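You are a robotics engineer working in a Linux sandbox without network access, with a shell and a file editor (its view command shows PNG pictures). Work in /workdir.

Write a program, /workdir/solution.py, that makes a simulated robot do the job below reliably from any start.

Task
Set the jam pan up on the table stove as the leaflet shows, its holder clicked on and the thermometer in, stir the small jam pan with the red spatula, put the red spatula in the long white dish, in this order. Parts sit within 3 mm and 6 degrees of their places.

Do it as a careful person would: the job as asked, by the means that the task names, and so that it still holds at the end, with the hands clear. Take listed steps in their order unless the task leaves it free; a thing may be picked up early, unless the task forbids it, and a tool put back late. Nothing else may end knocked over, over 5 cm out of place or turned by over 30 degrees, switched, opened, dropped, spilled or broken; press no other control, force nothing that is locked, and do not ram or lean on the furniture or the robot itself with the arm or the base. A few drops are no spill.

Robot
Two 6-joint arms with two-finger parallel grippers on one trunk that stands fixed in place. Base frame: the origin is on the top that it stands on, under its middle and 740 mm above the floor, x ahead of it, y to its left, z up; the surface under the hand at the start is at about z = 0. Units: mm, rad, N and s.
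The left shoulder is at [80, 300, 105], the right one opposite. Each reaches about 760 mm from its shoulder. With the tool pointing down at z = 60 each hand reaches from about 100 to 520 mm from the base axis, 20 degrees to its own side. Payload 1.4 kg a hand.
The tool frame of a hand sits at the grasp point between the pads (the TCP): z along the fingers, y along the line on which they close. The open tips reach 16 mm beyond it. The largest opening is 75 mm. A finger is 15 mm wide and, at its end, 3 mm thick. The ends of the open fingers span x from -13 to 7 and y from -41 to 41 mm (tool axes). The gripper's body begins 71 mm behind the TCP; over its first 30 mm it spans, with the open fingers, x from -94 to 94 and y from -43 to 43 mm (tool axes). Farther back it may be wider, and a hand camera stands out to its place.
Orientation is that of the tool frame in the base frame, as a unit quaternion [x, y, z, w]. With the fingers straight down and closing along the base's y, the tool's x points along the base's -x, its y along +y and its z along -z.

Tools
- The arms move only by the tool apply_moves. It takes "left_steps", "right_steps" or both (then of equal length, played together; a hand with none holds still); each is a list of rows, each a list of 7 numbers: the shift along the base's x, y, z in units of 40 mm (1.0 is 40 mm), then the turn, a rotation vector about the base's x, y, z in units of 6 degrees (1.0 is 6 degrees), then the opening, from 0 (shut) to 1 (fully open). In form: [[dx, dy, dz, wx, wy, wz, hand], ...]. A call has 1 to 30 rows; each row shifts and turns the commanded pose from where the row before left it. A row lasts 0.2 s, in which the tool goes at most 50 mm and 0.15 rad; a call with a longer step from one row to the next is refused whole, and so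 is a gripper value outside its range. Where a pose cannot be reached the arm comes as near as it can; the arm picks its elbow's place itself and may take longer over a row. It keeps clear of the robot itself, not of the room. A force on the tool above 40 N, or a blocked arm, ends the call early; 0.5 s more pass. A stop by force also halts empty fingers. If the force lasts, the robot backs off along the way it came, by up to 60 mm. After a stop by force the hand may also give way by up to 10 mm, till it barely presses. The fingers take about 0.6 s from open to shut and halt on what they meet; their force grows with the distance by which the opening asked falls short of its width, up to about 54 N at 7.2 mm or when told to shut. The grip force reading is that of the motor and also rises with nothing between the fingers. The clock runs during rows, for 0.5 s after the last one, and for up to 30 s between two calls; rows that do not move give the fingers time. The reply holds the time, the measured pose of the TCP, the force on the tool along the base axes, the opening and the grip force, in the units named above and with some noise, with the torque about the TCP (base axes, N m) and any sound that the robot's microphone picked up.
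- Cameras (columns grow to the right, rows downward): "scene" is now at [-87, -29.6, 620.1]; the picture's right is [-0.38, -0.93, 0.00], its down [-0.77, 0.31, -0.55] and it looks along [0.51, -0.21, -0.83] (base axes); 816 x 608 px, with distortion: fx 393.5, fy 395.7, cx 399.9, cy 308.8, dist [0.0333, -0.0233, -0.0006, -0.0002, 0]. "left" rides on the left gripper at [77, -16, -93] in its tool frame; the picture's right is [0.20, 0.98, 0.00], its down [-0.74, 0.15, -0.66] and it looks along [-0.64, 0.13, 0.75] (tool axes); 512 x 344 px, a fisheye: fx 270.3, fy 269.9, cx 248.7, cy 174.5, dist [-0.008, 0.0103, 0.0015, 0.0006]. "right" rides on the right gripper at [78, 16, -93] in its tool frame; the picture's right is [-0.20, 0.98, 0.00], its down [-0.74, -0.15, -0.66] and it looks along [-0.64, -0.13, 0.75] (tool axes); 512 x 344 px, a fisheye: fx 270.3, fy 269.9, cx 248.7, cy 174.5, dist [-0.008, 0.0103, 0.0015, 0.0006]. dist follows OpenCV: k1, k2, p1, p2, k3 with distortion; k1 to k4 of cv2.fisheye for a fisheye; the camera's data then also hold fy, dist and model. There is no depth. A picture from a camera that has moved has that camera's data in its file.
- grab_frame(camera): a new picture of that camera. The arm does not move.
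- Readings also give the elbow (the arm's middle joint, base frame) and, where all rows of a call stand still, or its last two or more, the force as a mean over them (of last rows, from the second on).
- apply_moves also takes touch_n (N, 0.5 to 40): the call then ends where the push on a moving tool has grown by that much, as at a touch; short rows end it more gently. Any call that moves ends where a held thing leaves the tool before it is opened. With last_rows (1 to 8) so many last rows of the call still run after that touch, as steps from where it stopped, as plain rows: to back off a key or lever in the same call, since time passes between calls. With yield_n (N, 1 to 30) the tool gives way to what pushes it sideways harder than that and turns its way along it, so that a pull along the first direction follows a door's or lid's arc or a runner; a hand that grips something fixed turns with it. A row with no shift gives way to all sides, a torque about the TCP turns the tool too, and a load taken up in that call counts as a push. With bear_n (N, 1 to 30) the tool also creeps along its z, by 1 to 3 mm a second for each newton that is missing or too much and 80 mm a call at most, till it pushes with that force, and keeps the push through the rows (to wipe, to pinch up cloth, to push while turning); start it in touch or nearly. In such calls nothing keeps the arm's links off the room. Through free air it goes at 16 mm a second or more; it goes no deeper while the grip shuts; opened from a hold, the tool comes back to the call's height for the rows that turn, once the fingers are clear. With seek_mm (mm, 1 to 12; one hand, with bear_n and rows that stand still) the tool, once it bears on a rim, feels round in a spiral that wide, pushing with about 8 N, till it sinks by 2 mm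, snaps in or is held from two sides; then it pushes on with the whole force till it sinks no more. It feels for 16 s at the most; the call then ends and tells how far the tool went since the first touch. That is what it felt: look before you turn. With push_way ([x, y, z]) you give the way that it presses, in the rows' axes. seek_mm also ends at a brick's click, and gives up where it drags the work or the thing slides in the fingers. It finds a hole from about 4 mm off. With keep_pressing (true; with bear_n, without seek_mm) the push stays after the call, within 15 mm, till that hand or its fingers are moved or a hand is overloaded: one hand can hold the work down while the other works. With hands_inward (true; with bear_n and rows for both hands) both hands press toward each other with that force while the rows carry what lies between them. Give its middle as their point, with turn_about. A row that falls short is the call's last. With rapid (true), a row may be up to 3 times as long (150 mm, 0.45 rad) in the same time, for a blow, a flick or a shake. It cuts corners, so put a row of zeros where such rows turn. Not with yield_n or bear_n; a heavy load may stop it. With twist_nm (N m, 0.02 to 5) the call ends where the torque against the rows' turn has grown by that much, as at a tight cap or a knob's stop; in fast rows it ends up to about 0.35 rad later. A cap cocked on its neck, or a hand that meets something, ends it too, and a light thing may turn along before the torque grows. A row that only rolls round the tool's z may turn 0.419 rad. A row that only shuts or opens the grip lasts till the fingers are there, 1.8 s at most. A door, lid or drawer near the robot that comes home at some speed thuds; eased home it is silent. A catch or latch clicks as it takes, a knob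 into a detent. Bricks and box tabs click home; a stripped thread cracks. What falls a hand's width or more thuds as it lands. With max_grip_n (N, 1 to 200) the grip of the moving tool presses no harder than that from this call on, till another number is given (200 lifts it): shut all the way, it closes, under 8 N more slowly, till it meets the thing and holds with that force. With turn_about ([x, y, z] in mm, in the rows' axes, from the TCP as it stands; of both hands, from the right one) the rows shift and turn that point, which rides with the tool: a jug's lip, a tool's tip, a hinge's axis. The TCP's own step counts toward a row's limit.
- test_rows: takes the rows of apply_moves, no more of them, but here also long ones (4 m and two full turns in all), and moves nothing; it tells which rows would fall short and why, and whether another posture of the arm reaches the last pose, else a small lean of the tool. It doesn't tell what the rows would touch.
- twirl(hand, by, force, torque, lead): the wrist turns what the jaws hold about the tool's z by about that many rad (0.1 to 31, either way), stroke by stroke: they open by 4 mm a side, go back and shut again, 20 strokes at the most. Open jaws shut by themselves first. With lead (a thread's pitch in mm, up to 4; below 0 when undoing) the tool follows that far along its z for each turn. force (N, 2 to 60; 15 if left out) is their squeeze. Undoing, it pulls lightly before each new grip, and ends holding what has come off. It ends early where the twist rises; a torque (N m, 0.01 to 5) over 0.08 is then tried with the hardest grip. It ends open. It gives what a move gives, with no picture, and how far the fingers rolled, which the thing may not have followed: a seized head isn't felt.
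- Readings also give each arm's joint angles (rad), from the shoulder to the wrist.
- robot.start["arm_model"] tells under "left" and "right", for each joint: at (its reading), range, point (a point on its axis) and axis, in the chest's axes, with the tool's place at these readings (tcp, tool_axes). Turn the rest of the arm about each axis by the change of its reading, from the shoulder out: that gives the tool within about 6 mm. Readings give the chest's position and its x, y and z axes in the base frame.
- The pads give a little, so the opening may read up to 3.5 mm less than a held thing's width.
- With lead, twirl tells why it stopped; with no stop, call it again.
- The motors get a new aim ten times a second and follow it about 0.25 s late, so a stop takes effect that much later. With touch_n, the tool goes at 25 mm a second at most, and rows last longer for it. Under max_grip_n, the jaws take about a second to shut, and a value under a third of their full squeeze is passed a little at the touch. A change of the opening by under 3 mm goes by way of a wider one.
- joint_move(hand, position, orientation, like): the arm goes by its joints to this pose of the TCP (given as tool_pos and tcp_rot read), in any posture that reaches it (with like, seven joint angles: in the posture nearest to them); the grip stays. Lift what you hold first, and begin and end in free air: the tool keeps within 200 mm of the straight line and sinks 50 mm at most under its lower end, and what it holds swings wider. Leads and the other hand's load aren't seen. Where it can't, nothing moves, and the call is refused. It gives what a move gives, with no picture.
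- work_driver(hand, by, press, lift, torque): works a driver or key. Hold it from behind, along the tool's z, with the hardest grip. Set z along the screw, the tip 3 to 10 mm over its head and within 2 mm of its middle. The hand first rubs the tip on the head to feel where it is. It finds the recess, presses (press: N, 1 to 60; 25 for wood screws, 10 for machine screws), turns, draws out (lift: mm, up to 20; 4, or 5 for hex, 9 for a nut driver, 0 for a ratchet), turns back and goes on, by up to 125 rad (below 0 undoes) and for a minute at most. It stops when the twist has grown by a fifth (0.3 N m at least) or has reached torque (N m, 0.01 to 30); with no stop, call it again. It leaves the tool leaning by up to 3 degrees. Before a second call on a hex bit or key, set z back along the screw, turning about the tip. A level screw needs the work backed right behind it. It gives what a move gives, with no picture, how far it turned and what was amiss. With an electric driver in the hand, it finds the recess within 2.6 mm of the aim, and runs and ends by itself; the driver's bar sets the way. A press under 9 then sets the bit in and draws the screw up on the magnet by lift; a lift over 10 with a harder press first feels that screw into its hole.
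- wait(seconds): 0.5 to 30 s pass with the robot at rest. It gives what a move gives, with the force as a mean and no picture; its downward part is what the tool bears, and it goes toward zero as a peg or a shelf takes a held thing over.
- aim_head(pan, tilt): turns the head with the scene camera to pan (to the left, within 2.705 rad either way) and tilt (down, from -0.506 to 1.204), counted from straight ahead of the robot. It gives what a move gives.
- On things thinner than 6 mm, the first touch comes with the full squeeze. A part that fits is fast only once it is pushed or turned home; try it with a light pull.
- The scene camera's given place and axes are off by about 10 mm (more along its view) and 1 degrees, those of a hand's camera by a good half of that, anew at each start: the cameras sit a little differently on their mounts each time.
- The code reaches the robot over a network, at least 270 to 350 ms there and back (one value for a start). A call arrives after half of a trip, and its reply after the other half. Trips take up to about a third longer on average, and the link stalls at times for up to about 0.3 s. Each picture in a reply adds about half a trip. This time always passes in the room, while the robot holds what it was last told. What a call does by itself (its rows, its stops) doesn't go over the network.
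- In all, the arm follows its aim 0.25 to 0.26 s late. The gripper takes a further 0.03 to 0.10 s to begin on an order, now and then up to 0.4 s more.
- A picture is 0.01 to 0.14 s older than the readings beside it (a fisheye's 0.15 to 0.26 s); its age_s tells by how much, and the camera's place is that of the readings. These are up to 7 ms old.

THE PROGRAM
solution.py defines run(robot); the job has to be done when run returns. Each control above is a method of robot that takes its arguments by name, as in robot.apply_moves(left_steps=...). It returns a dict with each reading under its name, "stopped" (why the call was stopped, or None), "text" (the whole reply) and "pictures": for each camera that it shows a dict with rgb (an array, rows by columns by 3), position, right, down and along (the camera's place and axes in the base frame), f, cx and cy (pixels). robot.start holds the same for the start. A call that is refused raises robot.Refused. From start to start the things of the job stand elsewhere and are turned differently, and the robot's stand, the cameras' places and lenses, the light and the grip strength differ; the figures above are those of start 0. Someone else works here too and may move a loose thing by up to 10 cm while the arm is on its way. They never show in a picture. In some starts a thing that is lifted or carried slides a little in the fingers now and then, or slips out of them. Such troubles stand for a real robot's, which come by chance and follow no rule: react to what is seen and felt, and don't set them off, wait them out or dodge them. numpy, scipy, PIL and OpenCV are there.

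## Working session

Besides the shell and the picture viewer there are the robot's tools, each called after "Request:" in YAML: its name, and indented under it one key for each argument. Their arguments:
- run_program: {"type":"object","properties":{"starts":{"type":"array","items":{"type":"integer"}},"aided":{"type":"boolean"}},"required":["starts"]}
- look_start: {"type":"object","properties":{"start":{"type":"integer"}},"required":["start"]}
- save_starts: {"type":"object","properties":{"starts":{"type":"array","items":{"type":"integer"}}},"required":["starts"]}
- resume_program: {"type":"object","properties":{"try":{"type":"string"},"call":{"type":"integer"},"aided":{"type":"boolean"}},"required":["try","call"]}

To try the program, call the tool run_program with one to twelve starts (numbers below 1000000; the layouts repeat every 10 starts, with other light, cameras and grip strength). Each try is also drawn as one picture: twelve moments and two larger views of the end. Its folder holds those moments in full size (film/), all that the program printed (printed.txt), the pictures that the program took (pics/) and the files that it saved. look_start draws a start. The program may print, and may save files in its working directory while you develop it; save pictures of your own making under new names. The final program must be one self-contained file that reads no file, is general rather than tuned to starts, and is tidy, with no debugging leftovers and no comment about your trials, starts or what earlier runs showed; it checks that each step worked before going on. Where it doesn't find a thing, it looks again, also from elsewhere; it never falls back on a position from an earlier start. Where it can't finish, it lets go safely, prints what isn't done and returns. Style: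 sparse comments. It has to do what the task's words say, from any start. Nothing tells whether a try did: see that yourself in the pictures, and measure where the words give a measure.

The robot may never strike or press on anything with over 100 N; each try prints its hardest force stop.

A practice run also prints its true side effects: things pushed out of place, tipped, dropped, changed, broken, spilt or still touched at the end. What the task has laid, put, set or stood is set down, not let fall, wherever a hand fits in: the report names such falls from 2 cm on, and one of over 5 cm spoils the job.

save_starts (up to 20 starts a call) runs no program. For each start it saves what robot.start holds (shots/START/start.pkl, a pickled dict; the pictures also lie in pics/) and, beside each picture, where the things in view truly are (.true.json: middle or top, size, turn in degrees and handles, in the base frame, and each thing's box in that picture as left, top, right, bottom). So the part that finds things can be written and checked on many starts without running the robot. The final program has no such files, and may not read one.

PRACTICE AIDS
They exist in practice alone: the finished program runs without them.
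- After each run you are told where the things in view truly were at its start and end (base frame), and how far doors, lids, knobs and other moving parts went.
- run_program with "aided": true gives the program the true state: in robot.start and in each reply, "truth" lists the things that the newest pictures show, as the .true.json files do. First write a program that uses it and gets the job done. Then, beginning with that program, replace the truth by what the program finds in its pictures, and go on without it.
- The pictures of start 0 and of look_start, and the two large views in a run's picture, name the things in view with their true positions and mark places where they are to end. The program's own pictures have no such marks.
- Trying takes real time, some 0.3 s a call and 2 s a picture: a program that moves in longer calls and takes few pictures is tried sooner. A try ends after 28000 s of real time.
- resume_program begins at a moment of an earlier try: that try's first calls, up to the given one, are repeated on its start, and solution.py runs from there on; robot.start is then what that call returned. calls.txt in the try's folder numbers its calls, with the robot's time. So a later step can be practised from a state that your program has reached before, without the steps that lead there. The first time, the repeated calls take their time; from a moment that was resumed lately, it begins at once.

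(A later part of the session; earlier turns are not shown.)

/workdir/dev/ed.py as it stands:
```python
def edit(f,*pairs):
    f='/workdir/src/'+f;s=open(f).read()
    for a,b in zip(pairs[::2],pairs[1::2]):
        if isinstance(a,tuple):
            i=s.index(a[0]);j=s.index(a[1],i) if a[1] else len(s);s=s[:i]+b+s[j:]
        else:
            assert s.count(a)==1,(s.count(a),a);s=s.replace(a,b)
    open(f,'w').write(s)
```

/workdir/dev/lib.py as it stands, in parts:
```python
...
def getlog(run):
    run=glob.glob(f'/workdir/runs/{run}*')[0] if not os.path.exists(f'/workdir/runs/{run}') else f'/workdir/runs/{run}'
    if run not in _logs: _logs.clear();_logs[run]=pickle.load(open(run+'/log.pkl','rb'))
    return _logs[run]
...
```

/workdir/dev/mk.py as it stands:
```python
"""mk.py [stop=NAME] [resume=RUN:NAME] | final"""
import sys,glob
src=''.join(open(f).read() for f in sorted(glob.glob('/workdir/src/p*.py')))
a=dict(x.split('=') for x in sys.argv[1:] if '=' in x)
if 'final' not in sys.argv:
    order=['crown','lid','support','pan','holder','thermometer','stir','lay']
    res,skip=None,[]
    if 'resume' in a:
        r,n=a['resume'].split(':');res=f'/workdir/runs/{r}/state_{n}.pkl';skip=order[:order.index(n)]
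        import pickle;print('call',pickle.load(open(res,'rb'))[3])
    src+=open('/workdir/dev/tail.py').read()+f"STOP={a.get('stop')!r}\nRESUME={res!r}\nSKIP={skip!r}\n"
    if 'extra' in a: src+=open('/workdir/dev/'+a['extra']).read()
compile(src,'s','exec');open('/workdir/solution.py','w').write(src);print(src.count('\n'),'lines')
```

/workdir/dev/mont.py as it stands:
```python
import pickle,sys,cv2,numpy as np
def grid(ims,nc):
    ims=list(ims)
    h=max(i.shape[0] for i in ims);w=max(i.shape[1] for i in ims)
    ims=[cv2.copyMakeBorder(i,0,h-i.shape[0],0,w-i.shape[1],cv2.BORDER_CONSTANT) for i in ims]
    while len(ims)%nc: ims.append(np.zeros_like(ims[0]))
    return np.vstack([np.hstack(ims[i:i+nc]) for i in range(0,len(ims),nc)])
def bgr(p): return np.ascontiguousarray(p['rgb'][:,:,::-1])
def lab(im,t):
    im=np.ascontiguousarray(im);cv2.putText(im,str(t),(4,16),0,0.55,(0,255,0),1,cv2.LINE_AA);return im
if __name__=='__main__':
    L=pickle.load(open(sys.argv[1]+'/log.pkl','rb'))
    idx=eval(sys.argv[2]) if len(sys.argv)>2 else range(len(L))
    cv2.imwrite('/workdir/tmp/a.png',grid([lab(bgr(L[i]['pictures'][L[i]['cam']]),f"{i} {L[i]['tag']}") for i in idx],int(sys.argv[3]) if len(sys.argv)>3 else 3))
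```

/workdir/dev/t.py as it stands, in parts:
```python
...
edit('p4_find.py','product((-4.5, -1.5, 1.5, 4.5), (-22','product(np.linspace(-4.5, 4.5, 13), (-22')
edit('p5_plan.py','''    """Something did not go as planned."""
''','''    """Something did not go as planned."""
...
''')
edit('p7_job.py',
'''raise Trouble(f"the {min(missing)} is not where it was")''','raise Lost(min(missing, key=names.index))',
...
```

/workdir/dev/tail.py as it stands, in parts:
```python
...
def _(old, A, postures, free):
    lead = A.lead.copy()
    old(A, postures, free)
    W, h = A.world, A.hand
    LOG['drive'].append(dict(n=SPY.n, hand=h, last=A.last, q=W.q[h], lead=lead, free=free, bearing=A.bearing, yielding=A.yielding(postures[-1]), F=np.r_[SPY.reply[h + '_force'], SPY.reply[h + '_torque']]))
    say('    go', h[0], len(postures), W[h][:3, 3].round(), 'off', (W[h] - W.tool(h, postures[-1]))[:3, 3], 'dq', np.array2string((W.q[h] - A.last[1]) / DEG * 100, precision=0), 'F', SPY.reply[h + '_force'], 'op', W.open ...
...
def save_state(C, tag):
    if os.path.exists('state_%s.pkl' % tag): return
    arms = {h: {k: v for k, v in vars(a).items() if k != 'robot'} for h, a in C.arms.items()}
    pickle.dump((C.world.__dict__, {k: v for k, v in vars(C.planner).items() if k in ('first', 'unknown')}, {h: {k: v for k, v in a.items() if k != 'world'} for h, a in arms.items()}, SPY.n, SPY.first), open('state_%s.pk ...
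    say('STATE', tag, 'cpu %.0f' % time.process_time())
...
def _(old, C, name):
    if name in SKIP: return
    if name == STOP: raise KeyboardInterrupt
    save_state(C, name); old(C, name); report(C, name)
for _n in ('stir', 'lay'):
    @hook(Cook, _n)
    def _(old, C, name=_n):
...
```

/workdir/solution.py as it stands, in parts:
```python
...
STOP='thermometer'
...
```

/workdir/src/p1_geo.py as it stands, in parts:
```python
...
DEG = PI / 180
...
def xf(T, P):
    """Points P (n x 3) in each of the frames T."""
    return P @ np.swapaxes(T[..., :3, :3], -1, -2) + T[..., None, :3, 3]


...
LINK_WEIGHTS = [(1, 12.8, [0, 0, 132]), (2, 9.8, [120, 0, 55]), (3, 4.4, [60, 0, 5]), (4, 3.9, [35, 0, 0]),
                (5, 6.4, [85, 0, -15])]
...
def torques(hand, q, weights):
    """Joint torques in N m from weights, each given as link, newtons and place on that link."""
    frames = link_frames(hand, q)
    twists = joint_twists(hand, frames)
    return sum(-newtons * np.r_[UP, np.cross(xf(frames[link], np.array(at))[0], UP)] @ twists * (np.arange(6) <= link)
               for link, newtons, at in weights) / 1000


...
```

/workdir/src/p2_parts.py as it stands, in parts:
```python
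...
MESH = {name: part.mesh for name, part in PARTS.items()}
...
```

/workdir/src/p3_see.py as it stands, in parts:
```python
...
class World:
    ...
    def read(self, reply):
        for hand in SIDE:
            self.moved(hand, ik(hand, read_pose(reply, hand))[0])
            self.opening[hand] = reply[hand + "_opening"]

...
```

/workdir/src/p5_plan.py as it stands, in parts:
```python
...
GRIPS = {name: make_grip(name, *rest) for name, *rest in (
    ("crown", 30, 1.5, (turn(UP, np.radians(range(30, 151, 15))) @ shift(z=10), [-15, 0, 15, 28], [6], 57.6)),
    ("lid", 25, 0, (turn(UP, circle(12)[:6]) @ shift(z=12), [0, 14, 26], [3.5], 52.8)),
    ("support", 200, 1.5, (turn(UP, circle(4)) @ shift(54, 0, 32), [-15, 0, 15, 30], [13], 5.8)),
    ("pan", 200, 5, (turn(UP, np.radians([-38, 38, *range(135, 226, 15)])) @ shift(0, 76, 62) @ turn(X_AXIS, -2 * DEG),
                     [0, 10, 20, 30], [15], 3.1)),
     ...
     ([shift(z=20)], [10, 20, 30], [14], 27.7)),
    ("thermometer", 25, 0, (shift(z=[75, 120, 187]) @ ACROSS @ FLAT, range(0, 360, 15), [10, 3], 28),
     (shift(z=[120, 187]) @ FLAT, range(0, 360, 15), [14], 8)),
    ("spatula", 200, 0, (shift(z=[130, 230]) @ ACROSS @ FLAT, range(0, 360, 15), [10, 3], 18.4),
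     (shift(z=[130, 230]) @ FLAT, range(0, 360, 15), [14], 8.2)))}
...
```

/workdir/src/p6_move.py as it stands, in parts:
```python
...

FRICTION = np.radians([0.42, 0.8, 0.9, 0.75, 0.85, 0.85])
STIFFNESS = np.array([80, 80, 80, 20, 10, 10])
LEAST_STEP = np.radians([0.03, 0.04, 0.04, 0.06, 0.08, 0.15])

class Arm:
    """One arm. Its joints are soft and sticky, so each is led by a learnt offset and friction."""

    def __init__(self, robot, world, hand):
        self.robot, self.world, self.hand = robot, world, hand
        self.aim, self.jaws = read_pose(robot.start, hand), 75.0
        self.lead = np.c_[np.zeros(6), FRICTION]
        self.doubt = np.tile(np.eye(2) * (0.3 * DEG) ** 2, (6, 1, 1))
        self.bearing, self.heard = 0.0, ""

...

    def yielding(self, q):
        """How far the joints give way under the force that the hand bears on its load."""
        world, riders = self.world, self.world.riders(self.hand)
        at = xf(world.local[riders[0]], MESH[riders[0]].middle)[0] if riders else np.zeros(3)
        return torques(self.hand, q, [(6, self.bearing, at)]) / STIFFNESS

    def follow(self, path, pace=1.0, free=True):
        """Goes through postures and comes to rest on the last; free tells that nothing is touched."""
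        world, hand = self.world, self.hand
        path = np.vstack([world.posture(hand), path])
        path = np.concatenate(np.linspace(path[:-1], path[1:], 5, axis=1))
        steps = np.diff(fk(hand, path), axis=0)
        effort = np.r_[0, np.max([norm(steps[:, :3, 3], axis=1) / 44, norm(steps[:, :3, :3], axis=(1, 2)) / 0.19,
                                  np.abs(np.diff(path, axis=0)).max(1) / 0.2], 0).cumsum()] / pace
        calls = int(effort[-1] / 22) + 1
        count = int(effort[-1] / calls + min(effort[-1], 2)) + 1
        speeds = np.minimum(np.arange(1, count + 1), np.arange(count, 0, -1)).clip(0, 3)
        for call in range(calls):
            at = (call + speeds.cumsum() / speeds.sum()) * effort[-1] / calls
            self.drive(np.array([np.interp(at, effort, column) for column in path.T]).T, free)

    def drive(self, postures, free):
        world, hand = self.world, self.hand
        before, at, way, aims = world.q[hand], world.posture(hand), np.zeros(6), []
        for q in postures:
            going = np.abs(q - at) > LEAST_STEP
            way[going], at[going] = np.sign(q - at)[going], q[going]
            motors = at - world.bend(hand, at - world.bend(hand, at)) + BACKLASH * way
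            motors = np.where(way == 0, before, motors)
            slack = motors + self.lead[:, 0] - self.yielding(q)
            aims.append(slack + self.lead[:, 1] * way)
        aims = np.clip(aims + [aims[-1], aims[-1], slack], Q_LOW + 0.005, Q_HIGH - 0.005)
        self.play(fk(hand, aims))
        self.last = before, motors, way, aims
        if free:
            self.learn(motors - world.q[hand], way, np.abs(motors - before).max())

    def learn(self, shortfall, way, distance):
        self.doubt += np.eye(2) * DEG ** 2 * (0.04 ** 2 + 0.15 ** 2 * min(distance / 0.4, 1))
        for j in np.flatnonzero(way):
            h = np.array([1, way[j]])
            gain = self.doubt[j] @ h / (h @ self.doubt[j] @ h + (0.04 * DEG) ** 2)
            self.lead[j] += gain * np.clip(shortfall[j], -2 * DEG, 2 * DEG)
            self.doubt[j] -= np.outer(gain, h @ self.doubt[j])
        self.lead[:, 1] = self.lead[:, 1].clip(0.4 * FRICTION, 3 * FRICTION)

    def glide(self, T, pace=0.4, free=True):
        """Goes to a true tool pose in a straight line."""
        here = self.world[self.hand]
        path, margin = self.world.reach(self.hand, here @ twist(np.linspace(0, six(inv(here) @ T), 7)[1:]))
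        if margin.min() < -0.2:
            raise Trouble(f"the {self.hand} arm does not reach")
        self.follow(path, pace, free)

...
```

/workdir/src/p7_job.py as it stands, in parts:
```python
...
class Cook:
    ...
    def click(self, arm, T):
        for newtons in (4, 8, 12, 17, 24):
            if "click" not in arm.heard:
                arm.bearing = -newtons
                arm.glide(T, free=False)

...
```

```bash
cd /workdir && cat > dev/st.py <<'E'
from lib import *
for run in sys.argv[1:]:
  L=getlog(run)
  for d in L['drive']:
    before,motors,way,aims=d['last']
    q=d['q'];h=d['hand']
    g=torques(h,q,LINK_WEIGHTS)
    print(d['n'],h[0],'b%.1f'%d['bearing'],'F' if d['free'] else 'c','way',way.astype(int),'aim-q',((aims[-2]-q)/DEG).round(2),'g',g[1:5].round(1),'y',(d['yielding']*STIFFNESS)[1:].round(2))
E
cd dev && python st.py 010 | sed 's/  */ /g; s/\[ /[/g'
```

```text
1 l b0.0 c way [0 1 -1 1 0 0] aim-q [-0.08 1.24 -1.1 0.71 -0. 0.04] g [8.3 4.8 -0.1 0. ] y [0. 0. 0. 0. 0.]
2 r b0.0 c way [1 1 -1 1 0 0] aim-q [0.42 0.85 -1.2 0.77 -0.07 -0.02] g [5.2 4.9 -0.1 -0.1] y [0. 0. 0. 0. 0.]
3 l b0.0 F way [-1 -1 1 -1 1 1] aim-q [-2.68 -1.36 0.9 0.26 7.01 2.86] g [2.5 5. 0.6 0. ] y [0. 0. 0. 0. 0.]
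4 r b0.0 F way [1 -1 1 -1 1 1] aim-q [0.56 -0.69 0.73 -0.84 0.88 1.06] g [2.4 5. 0.5 -0. ] y [0. 0. 0. 0. 0.]
8 l b0.0 F way [1 1 -1 1 1 -1] aim-q [0.5 0.62 -0.96 0.78 0.81 -1.29] g [3.5 5. 0.5 -0. ] y [0. 0. 0. 0. 0.]
9 r b0.0 F way [1 1 -1 -1 -1 -1] aim-q [0.39 0.57 -0.94 -0.53 -0.81 -0.94] g [3.5 5. 0.5 0. ] y [0. 0. 0. 0. 0.]
13 l b0.0 F way [1 -1 1 0 -1 -1] aim-q [1.06 -0.71 0.77 0.7 -0.86 -1.14] g [2.3 5. 0.6 0. ] y [0. 0. 0. 0. 0.]
14 r b0.0 F way [1 -1 1 1 -1 -1] aim-q [0.53 -0.65 0.62 0.75 -0.75 -0.88] g [2.4 5. 0.5 0. ] y [0. 0. 0. 0. 0.]
18 r b0.0 F way [-1 1 -1 -1 1 -1] aim-q [-0.5 0.99 -1.12 -0.63 0.54 -0.77] g [8.8 5. -0. -0.1] y [0. 0. 0. 0. 0.]
20 r b0.0 F way [-1 1 1 -1 -1 0] aim-q [-0.54 0.93 0.96 -0.91 -0.74 0.22] g [8.8 4.9 -0. -0.1] y [0. 0. 0. 0. 0.]
22 r b0.0 F way [-1 1 1 -1 -1 0] aim-q [-0.52 1.15 0.51 -0.53 -0.57 0.3 ] g [8.8 4.9 -0. -0.1] y [0. 0. 0. 0. 0.]
25 r b1.5 F way [1 -1 -1 1 0 0] aim-q [0.57 -1.74 -1.3 1.05 0.15 0.09] g [8.8 4.9 -0. -0.1] y [0.51 0.32 -0.05 -0.04 0. ]
27 r b1.5 F way [1 -1 1 -1 1 1] aim-q [0.44 -1.8 0.85 -0.62 0.36 0.97] g [7.6 5. -0. 0.1] y [0.46 0.33 -0.05 0.05 0. ]
29 r b1.5 F way [-1 -1 1 -1 0 1] aim-q [-0.43 -1.76 0.6 -0.55 -0.24 0.88] g [7.6 5. -0. 0.1] y [0.46 0.33 -0.05 0.05 0. ]
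31 r b1.5 F way [1 -1 1 -1 0 0] aim-q [0.51 -1.44 0.35 -0.36 -0.17 -0.04] g [7.6 5. 0. 0.1] y [0.46 0.33 -0.04 0.05 0. ]
33 r b1.5 c way [1 1 1 -1 1 0] aim-q [0.53 0.99 0.54 -0.83 0.3 -0.1 ] g [7.6 4.9 -0. 0.1] y [0.46 0.33 -0.04 0.05 0. ]
35 r b0.0 c way [0 0 0 0 0 0] aim-q [-0. 0.11 -0.52 0.32 0.02 -0.11] g [7.6 4.9 -0. 0.1] y [0. 0. 0. 0. 0.]
37 r b0.0 F way [0 -1 -1 1 0 0] aim-q [-0.03 -1.2 -1.22 0.93 0.04 0.1 ] g [7.5 5. -0. 0.1] y [0. 0. 0. 0. 0.]
39 r b0.0 F way [-1 1 -1 -1 1 -1] aim-q [-0.44 1.35 -1.26 -0.52 0.71 -0.83] g [9.8 5.3 0.4 0. ] y [0. 0. 0. 0. 0.]
41 r b0.0 F way [0 1 1 -1 0 1] aim-q [0.07 1.34 0.69 -0.82 0.22 0.86] g [10. 5.3 0.3 0. ] y [0. 0. 0. 0. 0.]
43 r b0.0 F way [1 1 1 -1 1 1] aim-q [0.38 1.18 0.74 -0.83 0.77 0.71] g [10.3 5.3 0.3 0. ] y [0. 0. 0. 0. 0.]
45 r b0.0 F way [-1 -1 1 -1 1 0] aim-q [-0.51 -1.36 0.11 -0.38 0.92 0.01] g [10.2 5.3 0.3 0. ] y [0. 0. 0. 0. 0.]
47 r b0.0 F way [1 -1 -1 1 0 0] aim-q [0.4 -1.69 -1.03 0.79 0.16 -0.08] g [10.3 5.3 0.3 0. ] y [0. 0. 0. 0. 0.]
50 r b0.0 F way [1 -1 -1 1 0 0] aim-q [0.45 -1.76 -1.61 0.86 0.13 -0.01] g [10.2 5.3 0.3 0. ] y [0. 0. 0. 0. 0.]
52 r b0.0 F way [1 -1 1 -1 1 -1] aim-q [0.53 -1.33 0.64 -0.91 0.71 -0.62] g [6.6 5.3 0.4 0. ] y [0. 0. 0. 0. 0.]
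54 r b0.0 F way [1 1 1 -1 -1 1] aim-q [0.5 0.79 0.59 -0.81 -0.76 0.77] g [6.7 5.3 0.3 0. ] y [0. 0. 0. 0. 0.]
56 r b0.0 F way [0 -1 -1 1 -1 0] aim-q [0.05 -1.12 -1.63 0.88 -0.79 0.13] g [6.7 5.3 0.3 0. ] y [0. 0. 0. 0. 0.]
58 r b0.0 c way [0 1 1 -1 0 0] aim-q [-0. 1.09 1. -1.78 -0.15 0.08] g [6.7 5.3 0.3 0. ] y [0. 0. 0. 0. 0.]
60 r b0.0 c way [0 0 0 0 0 0] aim-q [0.09 -0.23 -0.47 0.1 -0.02 0.17] g [6.7 5.3 0.3 0. ] y [0. 0. 0. 0. 0.]
62 r b0.0 F way [-1 -1 -1 1 0 0] aim-q [-0.6 -1.22 -1.03 0.74 -0.13 0.11] g [6.3 5.3 0.4 0. ] y [0. 0. 0. 0. 0.]
64 l b0.0 F way [-1 -1 1 -1 -1 -1] aim-q [-1.1 -0.58 0.99 -0.67 -1.19 -1.56] g [0.9 5.1 0.3 0.4] y [0. 0. 0. 0. 0.]
65 r b0.0 F way [1 1 1 -1 1 1] aim-q [0.55 0.77 0.98 -0.94 0.84 0.53] g [7.2 5.4 0.4 0. ] y [0. 0. 0. 0. 0.]
67 r b0.0 F way [-1 1 1 -1 0 -1] aim-q [-0.56 0.89 0.99 -0.97 -0.05 -0.9 ] g [7.4 5.4 0.4 0. ] y [0. 0. 0. 0. 0.]
69 r b0.0 F way [1 1 1 -1 0 -1] aim-q [0.52 1.06 0.8 -0.9 -0.08 -0.88] g [7.7 5.3 0.4 0. ] y [0. 0. 0. 0. 0.]
72 r b1.5 F way [-1 -1 -1 1 0 0] aim-q [-0.53 -2.41 -1.34 -0.35 0. -0.2 ] g [7.7 5.3 0.4 0. ] y [0.6 0.48 0.11 -0.01 0. ]
74 r b1.5 F way [-1 1 1 -1 1 -1] aim-q [-0.81 0.19 0.81 -1.73 1.1 -1. ] g [5.5 5.2 0.3 -0.1] y [0.46 0.45 0.07 -0.06 -0. ]
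76 r b1.5 F way [-1 -1 1 -1 0 0] aim-q [-0.59 -1.58 0.31 -1.57 0.34 -0.33] g [5.4 5.3 0.3 -0.1] y [0.46 0.45 0.07 -0.06 -0. ]
78 r b1.5 F way [1 1 -1 0 1 0] aim-q [0.32 0.33 -1.64 -0.74 1.18 -0.31] g [5.4 5.3 0.3 -0.1] y [0.46 0.45 0.07 -0.06 -0. ]
80 r b1.5 F way [-1 1 -1 0 0 0] aim-q [-0.36 0.47 -1.71 -0.76 0.47 -0.29] g [5.5 5.3 0.3 -0.1] y [0.46 0.45 0.07 -0.06 0. ]
82 r b1.5 F way [1 -1 1 -1 0 0] aim-q [0.29 -1.55 0.34 -1.6 0.43 -0.25] g [5.4 5.3 0.3 -0.1] y [0.46 0.45 0.07 -0.06 -0. ]
84 r b1.5 F way [-1 -1 1 -1 1 0] aim-q [-0.68 -1.6 0.45 -1.69 1.37 -0.29] g [5.5 5.3 0.3 -0.1] y [0.46 0.45 0.07 -0.06 0. ]
86 r b1.5 F way [-1 -1 1 -1 1 0] aim-q [-0.48 -1.65 0.44 -1.7 1.54 -0.24] g [5.4 5.3 0.3 -0.1] y [0.46 0.45 0.07 -0.06 0. ]
88 r b1.5 F way [1 -1 1 -1 1 0] aim-q [0.22 -1.78 0.54 -1.75 1.21 -0.33] g [5.4 5.3 0.3 -0.1] y [0.46 0.45 0.07 -0.06 -0. ]
90 r b1.5 c way [-1 1 1 -1 -1 0] aim-q [-0.63 0.52 1.13 -2.62 -0.36 -0.27] g [5.4 5.3 0.3 -0.1] y [0.46 0.45 0.07 -0.06 -0. ]
92 r b0.0 c way [0 0 0 0 0 0] aim-q [-0.22 -0.28 -0.45 -0.64 0.07 -0.29] g [5.4 5.3 0.3 -0.1] y [0. 0. 0. 0. 0.]
94 r b0.0 F way [1 -1 -1 1 1 1] aim-q [0.32 -0.84 -1.17 0.7 0.75 0.55] g [5.1 5.3 0.3 -0.1] y [0. 0. 0. 0. 0.]
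96 r b0.0 F way [1 1 -1 -1 -1 -1] aim-q [0.41 1.06 -0.69 -1.27 -0.61 -0.82] g [10.8 5.7 0.9 0. ] y [0. 0. 0. 0. 0.]
98 r b0.0 F way [1 1 1 -1 1 1] aim-q [0.5 1.28 0.3 -0.86 0.74 0.69] g [11.2 5.8 0.8 0. ] y [0. 0. 0. 0. 0.]
100 r b0.0 F way [1 1 -1 -1 -1 1] aim-q [0.47 1.1 -0.72 -1.36 -0.86 0.56] g [11.6 5.8 0.8 0. ] y [0. 0. 0. 0. 0.]
102 r b0.0 F way [-1 1 -1 1 -1 -1] aim-q [-0.48 1.18 -0.86 0.59 -0.82 -0.91] g [11.7 5.8 0.8 0. ] y [0. 0. 0. 0. 0.]
104 r b0.0 F way [1 1 -1 0 1 0] aim-q [0.5 1.29 -0.94 -0.5 0.88 -0.13] g [11.7 5.8 0.8 0. ] y [0. 0. 0. 0. 0.]
106 r b0.0 F way [-1 1 -1 1 1 0] aim-q [-0.56 1.67 -1.55 1. 0.81 -0.02] g [11.6 5.8 0.8 0. ] y [0. 0. 0. 0. 0.]
109 r b5.0 F way [-1 1 -1 1 0 0] aim-q [-0.47 -1.68 -0.74 -3.31 1.73 -1.21] g [11.7 5.6 0.8 0. ] y [2.7 1.71 0.47 -0.31 0.19]
111 r b5.0 F way [-1 -1 1 1 -1 -1] aim-q [-0.48 -2.38 -0.44 -3.08 -1.35 -2.34] g [3.8 5.2 0.4 0.2] y [1.56 1.78 0.54 0.07 0.19]
112 l b0.0 F way [1 1 -1 -1 1 -1] aim-q [0.51 1.55 -2.02 -0.18 0.6 -1.5 ] g [10.2 5.9 0.9 0.3] y [0. 0. 0. 0. 0.]
115 r b5.0 F way [1 -1 1 -1 1 -1] aim-q [0.52 -2.63 -0.36 -4.79 0.25 -2.11] g [3.8 5.2 0.3 0.2] y [1.56 1.78 0.53 0.07 0.19]
118 r b5.0 F way [1 1 -1 -1 -1 1] aim-q [0.63 -0.86 -1.56 -5.03 -1.44 -0.56] g [3.9 5.3 0.4 0.2] y [1.56 1.78 0.53 0.07 0.19]
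121 r b5.0 F way [1 1 -1 -1 0 0] aim-q [0.55 -0.91 -1.82 -5.23 -0.77 -1.47] g [3.9 5.3 0.4 0.2] y [1.56 1.78 0.53 0.06 0.19]
124 r b5.0 F way [-1 1 -1 -1 0 0] aim-q [-0.56 -0.89 -2.04 -5.18 -0.8 -1.46] g [3.9 5.3 0.4 0.2] y [1.56 1.78 0.53 0.06 0.19]
127 r b5.0 F way [-1 0 -1 0 -1 -1] aim-q [-0.52 -2.14 -2.06 -3.77 -1.31 -2.15] g [3.9 5.3 0.4 0.2] y [1.56 1.79 0.54 0.08 0.19]
130 r b5.0 c way [1 -1 1 -1 1 0] aim-q [0.52 -2.24 -0.1 -5.56 0.23 -1.3 ] g [3.8 5.3 0.4 0.2] y [1.56 1.79 0.53 0.07 0.19]
133 r b0.0 c way [0 0 0 0 0 0] aim-q [0.01 -0.91 0.06 -2.24 -0.24 -0.27] g [3.8 5.3 0.4 0.2] y [0. 0. 0. 0. 0.]
135 r b0.0 F way [-1 1 -1 1 -1 -1] aim-q [-0.5 0.58 -0.86 0.56 -0.88 -0.88] g [3.6 5.1 0.4 0.2] y [0. 0. 0. 0. 0.]
138 r b0.0 F way [-1 1 1 -1 -1 1] aim-q [-0.4 0.73 0.93 -1.44 -0.93 0.84] g [3.5 5.5 0.5 0.3] y [0. 0. 0. 0. 0.]
140 r b0.0 F way [1 1 1 -1 1 1] aim-q [0.38 0.98 0.78 -0.9 0.69 0.67] g [3.8 5.4 0.5 0.3] y [0. 0. 0. 0. 0.]
142 r b0.0 F way [-1 1 -1 1 -1 0] aim-q [-0.45 0.65 -0.94 0.71 -0.81 -0.23] g [3.8 5.4 0.5 0.3] y [0. 0. 0. 0. 0.]
144 r b0.0 F way [1 1 1 -1 1 1] aim-q [0.48 0.45 1.23 -1.44 0.89 0.88] g [4.1 5.3 0.5 0.2] y [0. 0. 0. 0. 0.]
147 r b0.0 F way [1 -1 -1 1 0 0] aim-q [0.63 -0.94 -1.02 0.64 -0.13 -0.01] g [3.9 5.5 0.5 0.2] y [0. 0. 0. 0. 0.]
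149 r b0.0 F way [1 1 -1 -1 1 1] aim-q [0.49 0.56 -0.48 -1.67 0.68 0.77] g [6.9 5.4 0.8 0. ] y [0. 0. 0. 0. 0.]
151 r b0.0 F way [-1 -1 1 -1 -1 -1] aim-q [-0.47 -1.15 0.74 -0.99 -0.95 -0.83] g [7. 5.5 0.8 0. ] y [0. 0. 0. 0. 0.]
153 r b0.0 F way [0 -1 -1 1 -1 0] aim-q [0.06 -1.36 -0.81 0.52 -1. -0.06] g [6.9 5.5 0.8 0. ] y [0. 0. 0. 0. 0.]
155 r b0.0 F way [1 -1 -1 -1 0 0] aim-q [0.66 -0.92 -1.34 -0.75 -0.12 0. ] g [6.9 5.5 0.8 0. ] y [0. 0. 0. 0. 0.]
157 r b0.0 c way [1 -1 1 -1 1 0] aim-q [0.68 -0.65 0.78 -0.84 0.64 -0.02] g [6.8 5.7 0.8 0. ] y [0. 0. 0. 0. 0.]
158 r b-4.0 c way [0 1 1 -1 0 0] aim-q [0.16 2.03 1.61 0.22 0.06 0.03] g [6.8 5.7 0.8 0. ] y [-1.52 -1.35 -0.35 -0.03 0. ]
159 r b-8.0 c way [0 1 -1 0 0 0] aim-q [0.09 2.66 0.95 1.59 0.19 -0.05] g [6.9 5.6 0.8 0. ] y [-3.03 -2.69 -0.7 -0.06 0. ]
160 r b-12.0 c way [0 -1 1 -1 0 0] aim-q [0.11 2.4 2.94 3.2 0.2 -0. ] g [6.9 5.7 0.8 0. ] y [-4.55 -4.04 -1.05 -0.09 0. ]
161 r b-17.0 c way [0 1 -1 1 -1 0] aim-q [0.03 4.69 2.9 5.16 -0.53 -0.03] g [7. 5.7 0.8 0. ] y [-6.45 -5.72 -1.49 -0.12 0.01]
162 r b-24.0 c way [0 -1 0 1 -1 0] aim-q [0.03 5.04 4.73 7.17 -0.36 -0.1 ] g [6.9 5.7 0.8 0. ] y [-9.1 -8.08 -2.1 -0.17 0.01]
164 r b0.0 c way [0 0 0 0 0 0] aim-q [0.22 0.5 0.15 -0.08 0.08 0.01] g [6.9 5.7 0.8 0. ] y [0. 0. 0. 0. 0.]
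166 r b0.0 F way [-1 -1 -1 1 -1 -1] aim-q [-0.48 -0.84 -1.51 1.18 -0.62 -0.5 ] g [6.2 5.4 0.8 0. ] y [0. 0. 0. 0. 0.]
```

```bash
cd /workdir/dev && cat > /tmp/e.py <<'E'
from ed import edit
edit('p6_move.py',
 ('FRICTION = ','LEAST_STEP'),'''FRICTION, FRICTION_PER_LOAD = np.radians([[0.48, 0.45, 0.52, 0.72, 0.82, 0.82], [0, 0.08, 0.08, 0.2, 0, 0]])
STIFFNESS = np.array([80, 75, 100, 9, 10, 10])
''',
 ('        self.lead = np.c_','        self.bearing'),'''        self.lead = np.tile([0.0, 1, 1], (6, 1))
        self.doubt = np.tile(np.diag([0.3 * DEG, 0.3, 0.3]) ** 2, (6, 1, 1))
''',
 'each is led by a learnt offset and friction','each is led by learnt shares of offset, friction and load',
 ('    def yielding','    def follow'),'''    def resistance(self, q, way):
        """For each joint: a unit offset, and the angles lost to friction and to the force on the hand's load."""
        world, riders = self.world, self.world.riders(self.hand)
        at = xf(world.local[riders[0]], MESH[riders[0]].middle)[0] if riders else np.zeros(3)
        load = torques(self.hand, q, [(6, self.bearing, at)])
        friction = FRICTION + FRICTION_PER_LOAD * np.abs(load + torques(self.hand, q, LINK_WEIGHTS))
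        return np.c_[np.ones(6), friction * way, -load / STIFFNESS]

''',
 ('            slack = motors','        aims = np.clip'),'''            terms = self.resistance(q, way)
            aims.append(motors + np.sum(self.lead * terms, 1))
        slack = aims[-1] - (self.lead * terms)[:, 1]
''',
 'self.learn(motors - world.q[hand], way,','self.learn(motors - world.q[hand], terms,',
 ('    def learn','    def glide'),'''    def learn(self, shortfall, terms, distance):
        self.doubt += np.diag([DEG, 1, 0.3]) ** 2 * (0.04 ** 2 + 0.15 ** 2 * min(distance / 0.4, 1))
        for j in np.flatnonzero(terms[:, 1]):
            h = terms[j]
            gain = self.doubt[j] @ h / (h @ self.doubt[j] @ h + (0.05 * DEG) ** 2)
            self.lead[j] += gain * np.clip(shortfall[j], -2 * DEG, 2 * DEG)
            self.doubt[j] -= np.outer(gain, h @ self.doubt[j])
        self.lead[:, 1:] = self.lead[:, 1:].clip(0.4, 2.5)

''')
edit('p5_plan.py','("crown", 30, 1.5,','("crown", 30, 2.4,','("lid", 25, 0,','("lid", 25, 0.9,','("support", 200, 1.5,','("support", 200, 2.6,','("pan", 200, 5,','("pan", 200, 6.2,',
 '("thermometer", 25, 0,','("thermometer", 25, 0.5,','("spatula", 200, 0,','("spatula", 200, 0.4,')
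edit('p7_job.py','if "click" not in arm.heard:','if "snap" not in arm.heard and "click" not in arm.heard:','(4, 8, 12, 17, 24)','(5, 9, 12, 15, 18, 22, 26)')
E
python /tmp/e.py 2>&1 || PYTHONPATH=. python /tmp/e.py
python - <<'E'
s=open('/workdir/dev/tail.py').read()
s=s.replace("yielding=A.yielding(postures[-1])","yielding=-A.resistance(postures[-1], np.zeros(6))[:, 2]")
s=s.replace("""    if name == STOP: raise KeyboardInterrupt
    save_state(C, name); old""","""    save_state(C, name)
    if name == STOP: raise KeyboardInterrupt
    old""").replace("""        if name == STOP: raise KeyboardInterrupt
        save_state(C, name); old""","""        save_state(C, name)
        if name == STOP: raise KeyboardInterrupt
        old""")
open('/workdir/dev/tail.py','w').write(s)
E
cd /workdir && python dev/mk.py; grep -n -i -B1 -A3 snap runs/010_start4/printed.txt | cut -c1-300
```

```text
Traceback (most recent call last):
  File "/tmp/e.py", line 1, in <module>
    from ed import edit
ModuleNotFoundError: No module named 'ed'
1743 lines
185-160 273     go r 1 [ 468. -220.  181.] off [ 1.5 -0.2 -1.7] dq [ -2. -16.  71. -98.  14.  -5.] F [-3.8, -0.3, 8.2] op 35.3
186:161 274   TEXT None heard: snap
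187-161 274     go r 1 [ 469. -219.  180.] off [ 2.2 -0.1 -2.5] dq [  6.  48.  -2. -37.  24.  -3.] F [-0.7, 0.1, 15.6] op 35.3
188-162 276     go r 1 [ 467. -220.  176.] off [ 0.2 -0.1 -6.7] dq [  6.  47.  83. -62.  35.   3.] F [-2.2, -0.5, 20.0] op 35.3
189-163 276     see#75 right holde 1.10/0.92 d0.1 pan 1.17/0.43 d5.3
```

Request:
run_program:
  starts: [4,1,0]
  aided: true

```text
start 4: the program ran to its end; ended at 509 s after 289 calls; force stops 0; side effects: stove spatula is still touched; picture: runs/011_start4/film.png
truly, at the start (base frame, mm): table stove middle [383.0, -242.0, 36.0], turned -75.0 degrees; brass burner crown middle [363.0, -504.0, 18.0], turned -19.0 degrees; small burner lid middle [458.0, -503.0, 20.0], turned -179.0 degrees; pan support middle [253.0, 75.0, 32.0], turned 9.0 degrees; small jam pan middle [481.0, 85.0, 48.0], turned -90.0 degrees; sugar thermometer middle [372.0, -684.0, 28.0], turned -89.0 degrees; thermometer holder middle [255.0, -505.0, 40.0], turned -89.0 degrees; red spatula middle [364.0, -599.0, 28.0], turned -89.0 degrees; stove dish top [595.0, -630.0, 4.0], turned -90.0 degrees; blue t-shirt middle [353.0, 310.0, 32.0], its own corners (two of the hem, then the upper outer ends) [[350.0, 389.0, 1.0], [358.0, 317.0, 1.0], [256.0, 261.0, 1.0], [431.0, 365.0, 1.0]], the middle of its top edge [332.0, 226.0, 5.0], 20% lying open; tool board middle [374.0, -584.0, 20.0], turned -89.0 degrees; green jar cloth middle [628.0, 315.0, 15.0], its own corners [[594.0, 358.0, 3.0], [609.0, 224.0, 35.0], [683.0, 219.0, 10.0], [699.0, 363.0, 1.0]], 39% lying open; pan board middle [390.0, 60.0, 5.0], turned -90.0 degrees; checked tea towel middle [330.0, -828.0, 26.0], its own corners [[342.0, -760.0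, 1.0], [235.0, -794.0, 1.0], [270.0, -888.0, 1.0], [355.0, -780.0, 38.0]], 21% lying open
truly, at the end (base frame, mm): table stove middle [383.0, -242.0, 36.0], turned -75.0 degrees; brass burner crown middle [388.0, -242.0, 64.0], turned -76.0 degrees; small burner lid middle [388.0, -243.0, 74.0], turned -141.0 degrees; pan support middle [388.0, -243.0, 78.0], turned -75.0 degrees; small jam pan middle [382.0, -243.0, 130.0], turned -49.0 degrees; sugar thermometer middle [415.0, -234.0, 151.0], turned 75.0 degrees; thermometer holder middle [430.0, -201.0, 167.0], turned -49.0 degrees; red spatula middle [586.0, -634.0, 64.0], turned -4.0 degrees; stove dish top [595.0, -630.0, 4.0], turned -90.0 degrees; long white dish middle [595.0, -630.0, 8.0], turned -90.0 degrees; tool board middle [374.0, -584.0, 20.0], turned -89.0 degrees; table stove leaflet middle [670.0, -255.0, 133.0], turned -90.0 degrees; pan board middle [390.0, 60.0, 5.0], turned -90.0 degrees; checked tea towel middle [330.0, -828.0, 26.0], its own corners [[342.0, -760.0, 1.0], [235.0, -794.0, 1.0], [270.0, -888.0, 1.0], [355.0, -780.0, 38.0]], 21% lying open

start 1: the program ran to its end; ended at 713 s after 383 calls; force stops 0; side effects: none; picture: runs/011_start1/film.png
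truly, at the start (base frame, mm): table stove middle [273.0, 44.0, 36.0], turned 166.0 degrees; brass burner crown middle [347.0, -210.0, 18.0], turned -17.0 degrees; small burner lid middle [442.0, -206.0, 20.0], turned -177.0 degrees; pan support middle [257.0, 362.0, 32.0], turned 128.0 degrees; small jam pan middle [481.0, 385.0, 48.0], turned -90.0 degrees; sugar thermometer middle [362.0, -390.0, 28.0], turned -87.0 degrees; thermometer holder middle [239.0, -215.0, 40.0], turned -87.0 degrees; red spatula middle [351.0, -305.0, 28.0], turned -87.0 degrees; stove dish top [595.0, -330.0, 4.0], turned -90.0 degrees; tool board middle [360.0, -290.0, 20.0], turned -87.0 degrees; pan board middle [390.0, 360.0, 5.0], turned -90.0 degrees; long white dish middle [595.0, -330.0, 8.0], turned -90.0 degrees; checked tea towel middle [330.0, -528.0, 26.0], its own corners [[342.0, -460.0, 1.0], [235.0, -494.0, 1.0], [270.0, -588.0, 1.0], [355.0, -480.0, 38.0]], 21% lying open; blue t-shirt middle [354.0, 610.0, 32.0], its own corners (two of the hem, then the upper outer ends) [[350.0, 689.0, 1.0], [358.0, 617.0, 1.0], [256.0, 561.0, 1.0], [431.0, 665.0, 1.0]], the middle of its top edge [332.0, 526.0, 5.0], 20% lying open; table stove leaflet middle [670.0, 45.0, 133.0], turned -90.0 degrees; green jar cloth middle [628.0, 615.0, 15.0], its own corners [[594.0, 658.0, 3.0], [609.0, 524.0, 35.0], [683.0, 519.0, 10.0], [699.0, 663.0, 1.0]], 39% lying open
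truly, at the end (base frame, mm): table stove middle [273.0, 44.0, 36.0], turned 166.0 degrees; brass burner crown middle [271.0, 38.0, 64.0], turned 165.0 degrees; small burner lid middle [270.0, 38.0, 74.0], turned -148.0 degrees; pan support middle [272.0, 37.0, 78.0], turned 76.0 degrees; small jam pan middle [273.0, 35.0, 130.0], turned 165.0 degrees; sugar thermometer middle [254.0, -10.0, 199.0], turned 158.0 degrees; thermometer holder middle [256.0, -27.0, 167.0], turned 165.0 degrees; red spatula middle [596.0, -329.0, 9.0], turned 0.0 degrees; stove dish top [595.0, -330.0, 4.0], turned -90.0 degrees; tool board middle [360.0, -290.0, 20.0], turned -87.0 degrees; checked tea towel middle [330.0, -528.0, 26.0], its own corners [[342.0, -460.0, 1.0], [235.0, -494.0, 1.0], [270.0, -588.0, 1.0], [355.0, -480.0, 38.0]], 21% lying open; table stove leaflet middle [670.0, 45.0, 133.0], turned -90.0 degrees; pan board middle [390.0, 360.0, 5.0], turned -90.0 degrees; long white dish middle [595.0, -330.0, 8.0], turned -90.0 degrees

start 0: the program ran to its end; ended at 790 s after 495 calls; force stops 2, the hardest at 45 N; side effects: stove pan is still touched; stove clip is still touched; picture: runs/011_start0/film.png
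truly, at the start (base frame, mm): table stove middle [329.0, -255.0, 36.0], turned 99.0 degrees; brass burner crown middle [354.0, -507.0, 18.0], turned -18.0 degrees; small burner lid middle [449.0, -503.0, 20.0], turned -178.0 degrees; pan support middle [218.0, 33.0, 32.0], turned -51.0 degrees; small jam pan middle [471.0, 72.0, 48.0], turned -91.0 degrees; sugar thermometer middle [368.0, -687.0, 28.0], turned -88.0 degrees; thermometer holder middle [246.0, -511.0, 40.0], turned -88.0 degrees; red spatula middle [358.0, -602.0, 28.0], turned -88.0 degrees; stove dish top [595.0, -630.0, 4.0], turned -90.0 degrees; blue t-shirt middle [354.0, 310.0, 32.0], its own corners (two of the hem, then the upper outer ends) [[350.0, 389.0, 1.0], [358.0, 317.0, 1.0], [256.0, 261.0, 1.0], [431.0, 365.0, 1.0]], the middle of its top edge [332.0, 226.0, 5.0], 20% lying open; tool board middle [367.0, -587.0, 20.0], turned -88.0 degrees; green jar cloth middle [628.0, 315.0, 15.0], its own corners [[594.0, 358.0, 3.0], [609.0, 224.0, 35.0], [683.0, 219.0, 10.0], [699.0, 363.0, 1.0]], 39% lying open; pan board middle [379.0, 49.0, 5.0], turned -91.0 degrees; checked tea towel middle [330.0, -828.0, 26.0], its own corners [[342.0, -760.0, 1.0], [235.0, -794.0, 1.0], [270.0, -888.0, 1.0], [355.0, -780.0, 38.0]], 21% lying open
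truly, at the end (base frame, mm): table stove middle [329.0, -255.0, 36.0], turned 99.0 degrees; brass burner crown middle [324.0, -255.0, 64.0], turned 92.0 degrees; small burner lid middle [325.0, -255.0, 74.0], turned -141.0 degrees; pan support middle [322.0, -257.0, 78.0], turned -81.0 degrees; small jam pan middle [364.0, -389.0, 95.0], turned 71.0 degrees; sugar thermometer middle [369.0, -688.0, 28.0], turned -88.0 degrees; thermometer holder middle [301.0, -377.0, 134.0], turned 74.0 degrees; red spatula middle [358.0, -603.0, 29.0], turned -88.0 degrees; blue t-shirt middle [354.0, 310.0, 32.0], its own corners (two of the hem, then the upper outer ends) [[350.0, 389.0, 1.0], [358.0, 317.0, 1.0], [256.0, 261.0, 1.0], [431.0, 365.0, 1.0]], the middle of its top edge [332.0, 226.0, 5.0], 20% lying open; pan board middle [379.0, 49.0, 5.0], turned -91.0 degrees; tool board middle [368.0, -589.0, 20.0], turned -88.0 degrees; green jar cloth middle [628.0, 315.0, 15.0], its own corners [[594.0, 358.0, 3.0], [609.0, 224.0, 35.0], [683.0, 219.0, 10.0], [699.0, 363.0, 1.0]], 39% lying open; table stove leaflet middle [670.0, -255.0, 133.0], turned -90.0 degrees; long white dish middle [595.0, -630.0, 8.0], turned -90.0 degrees
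```

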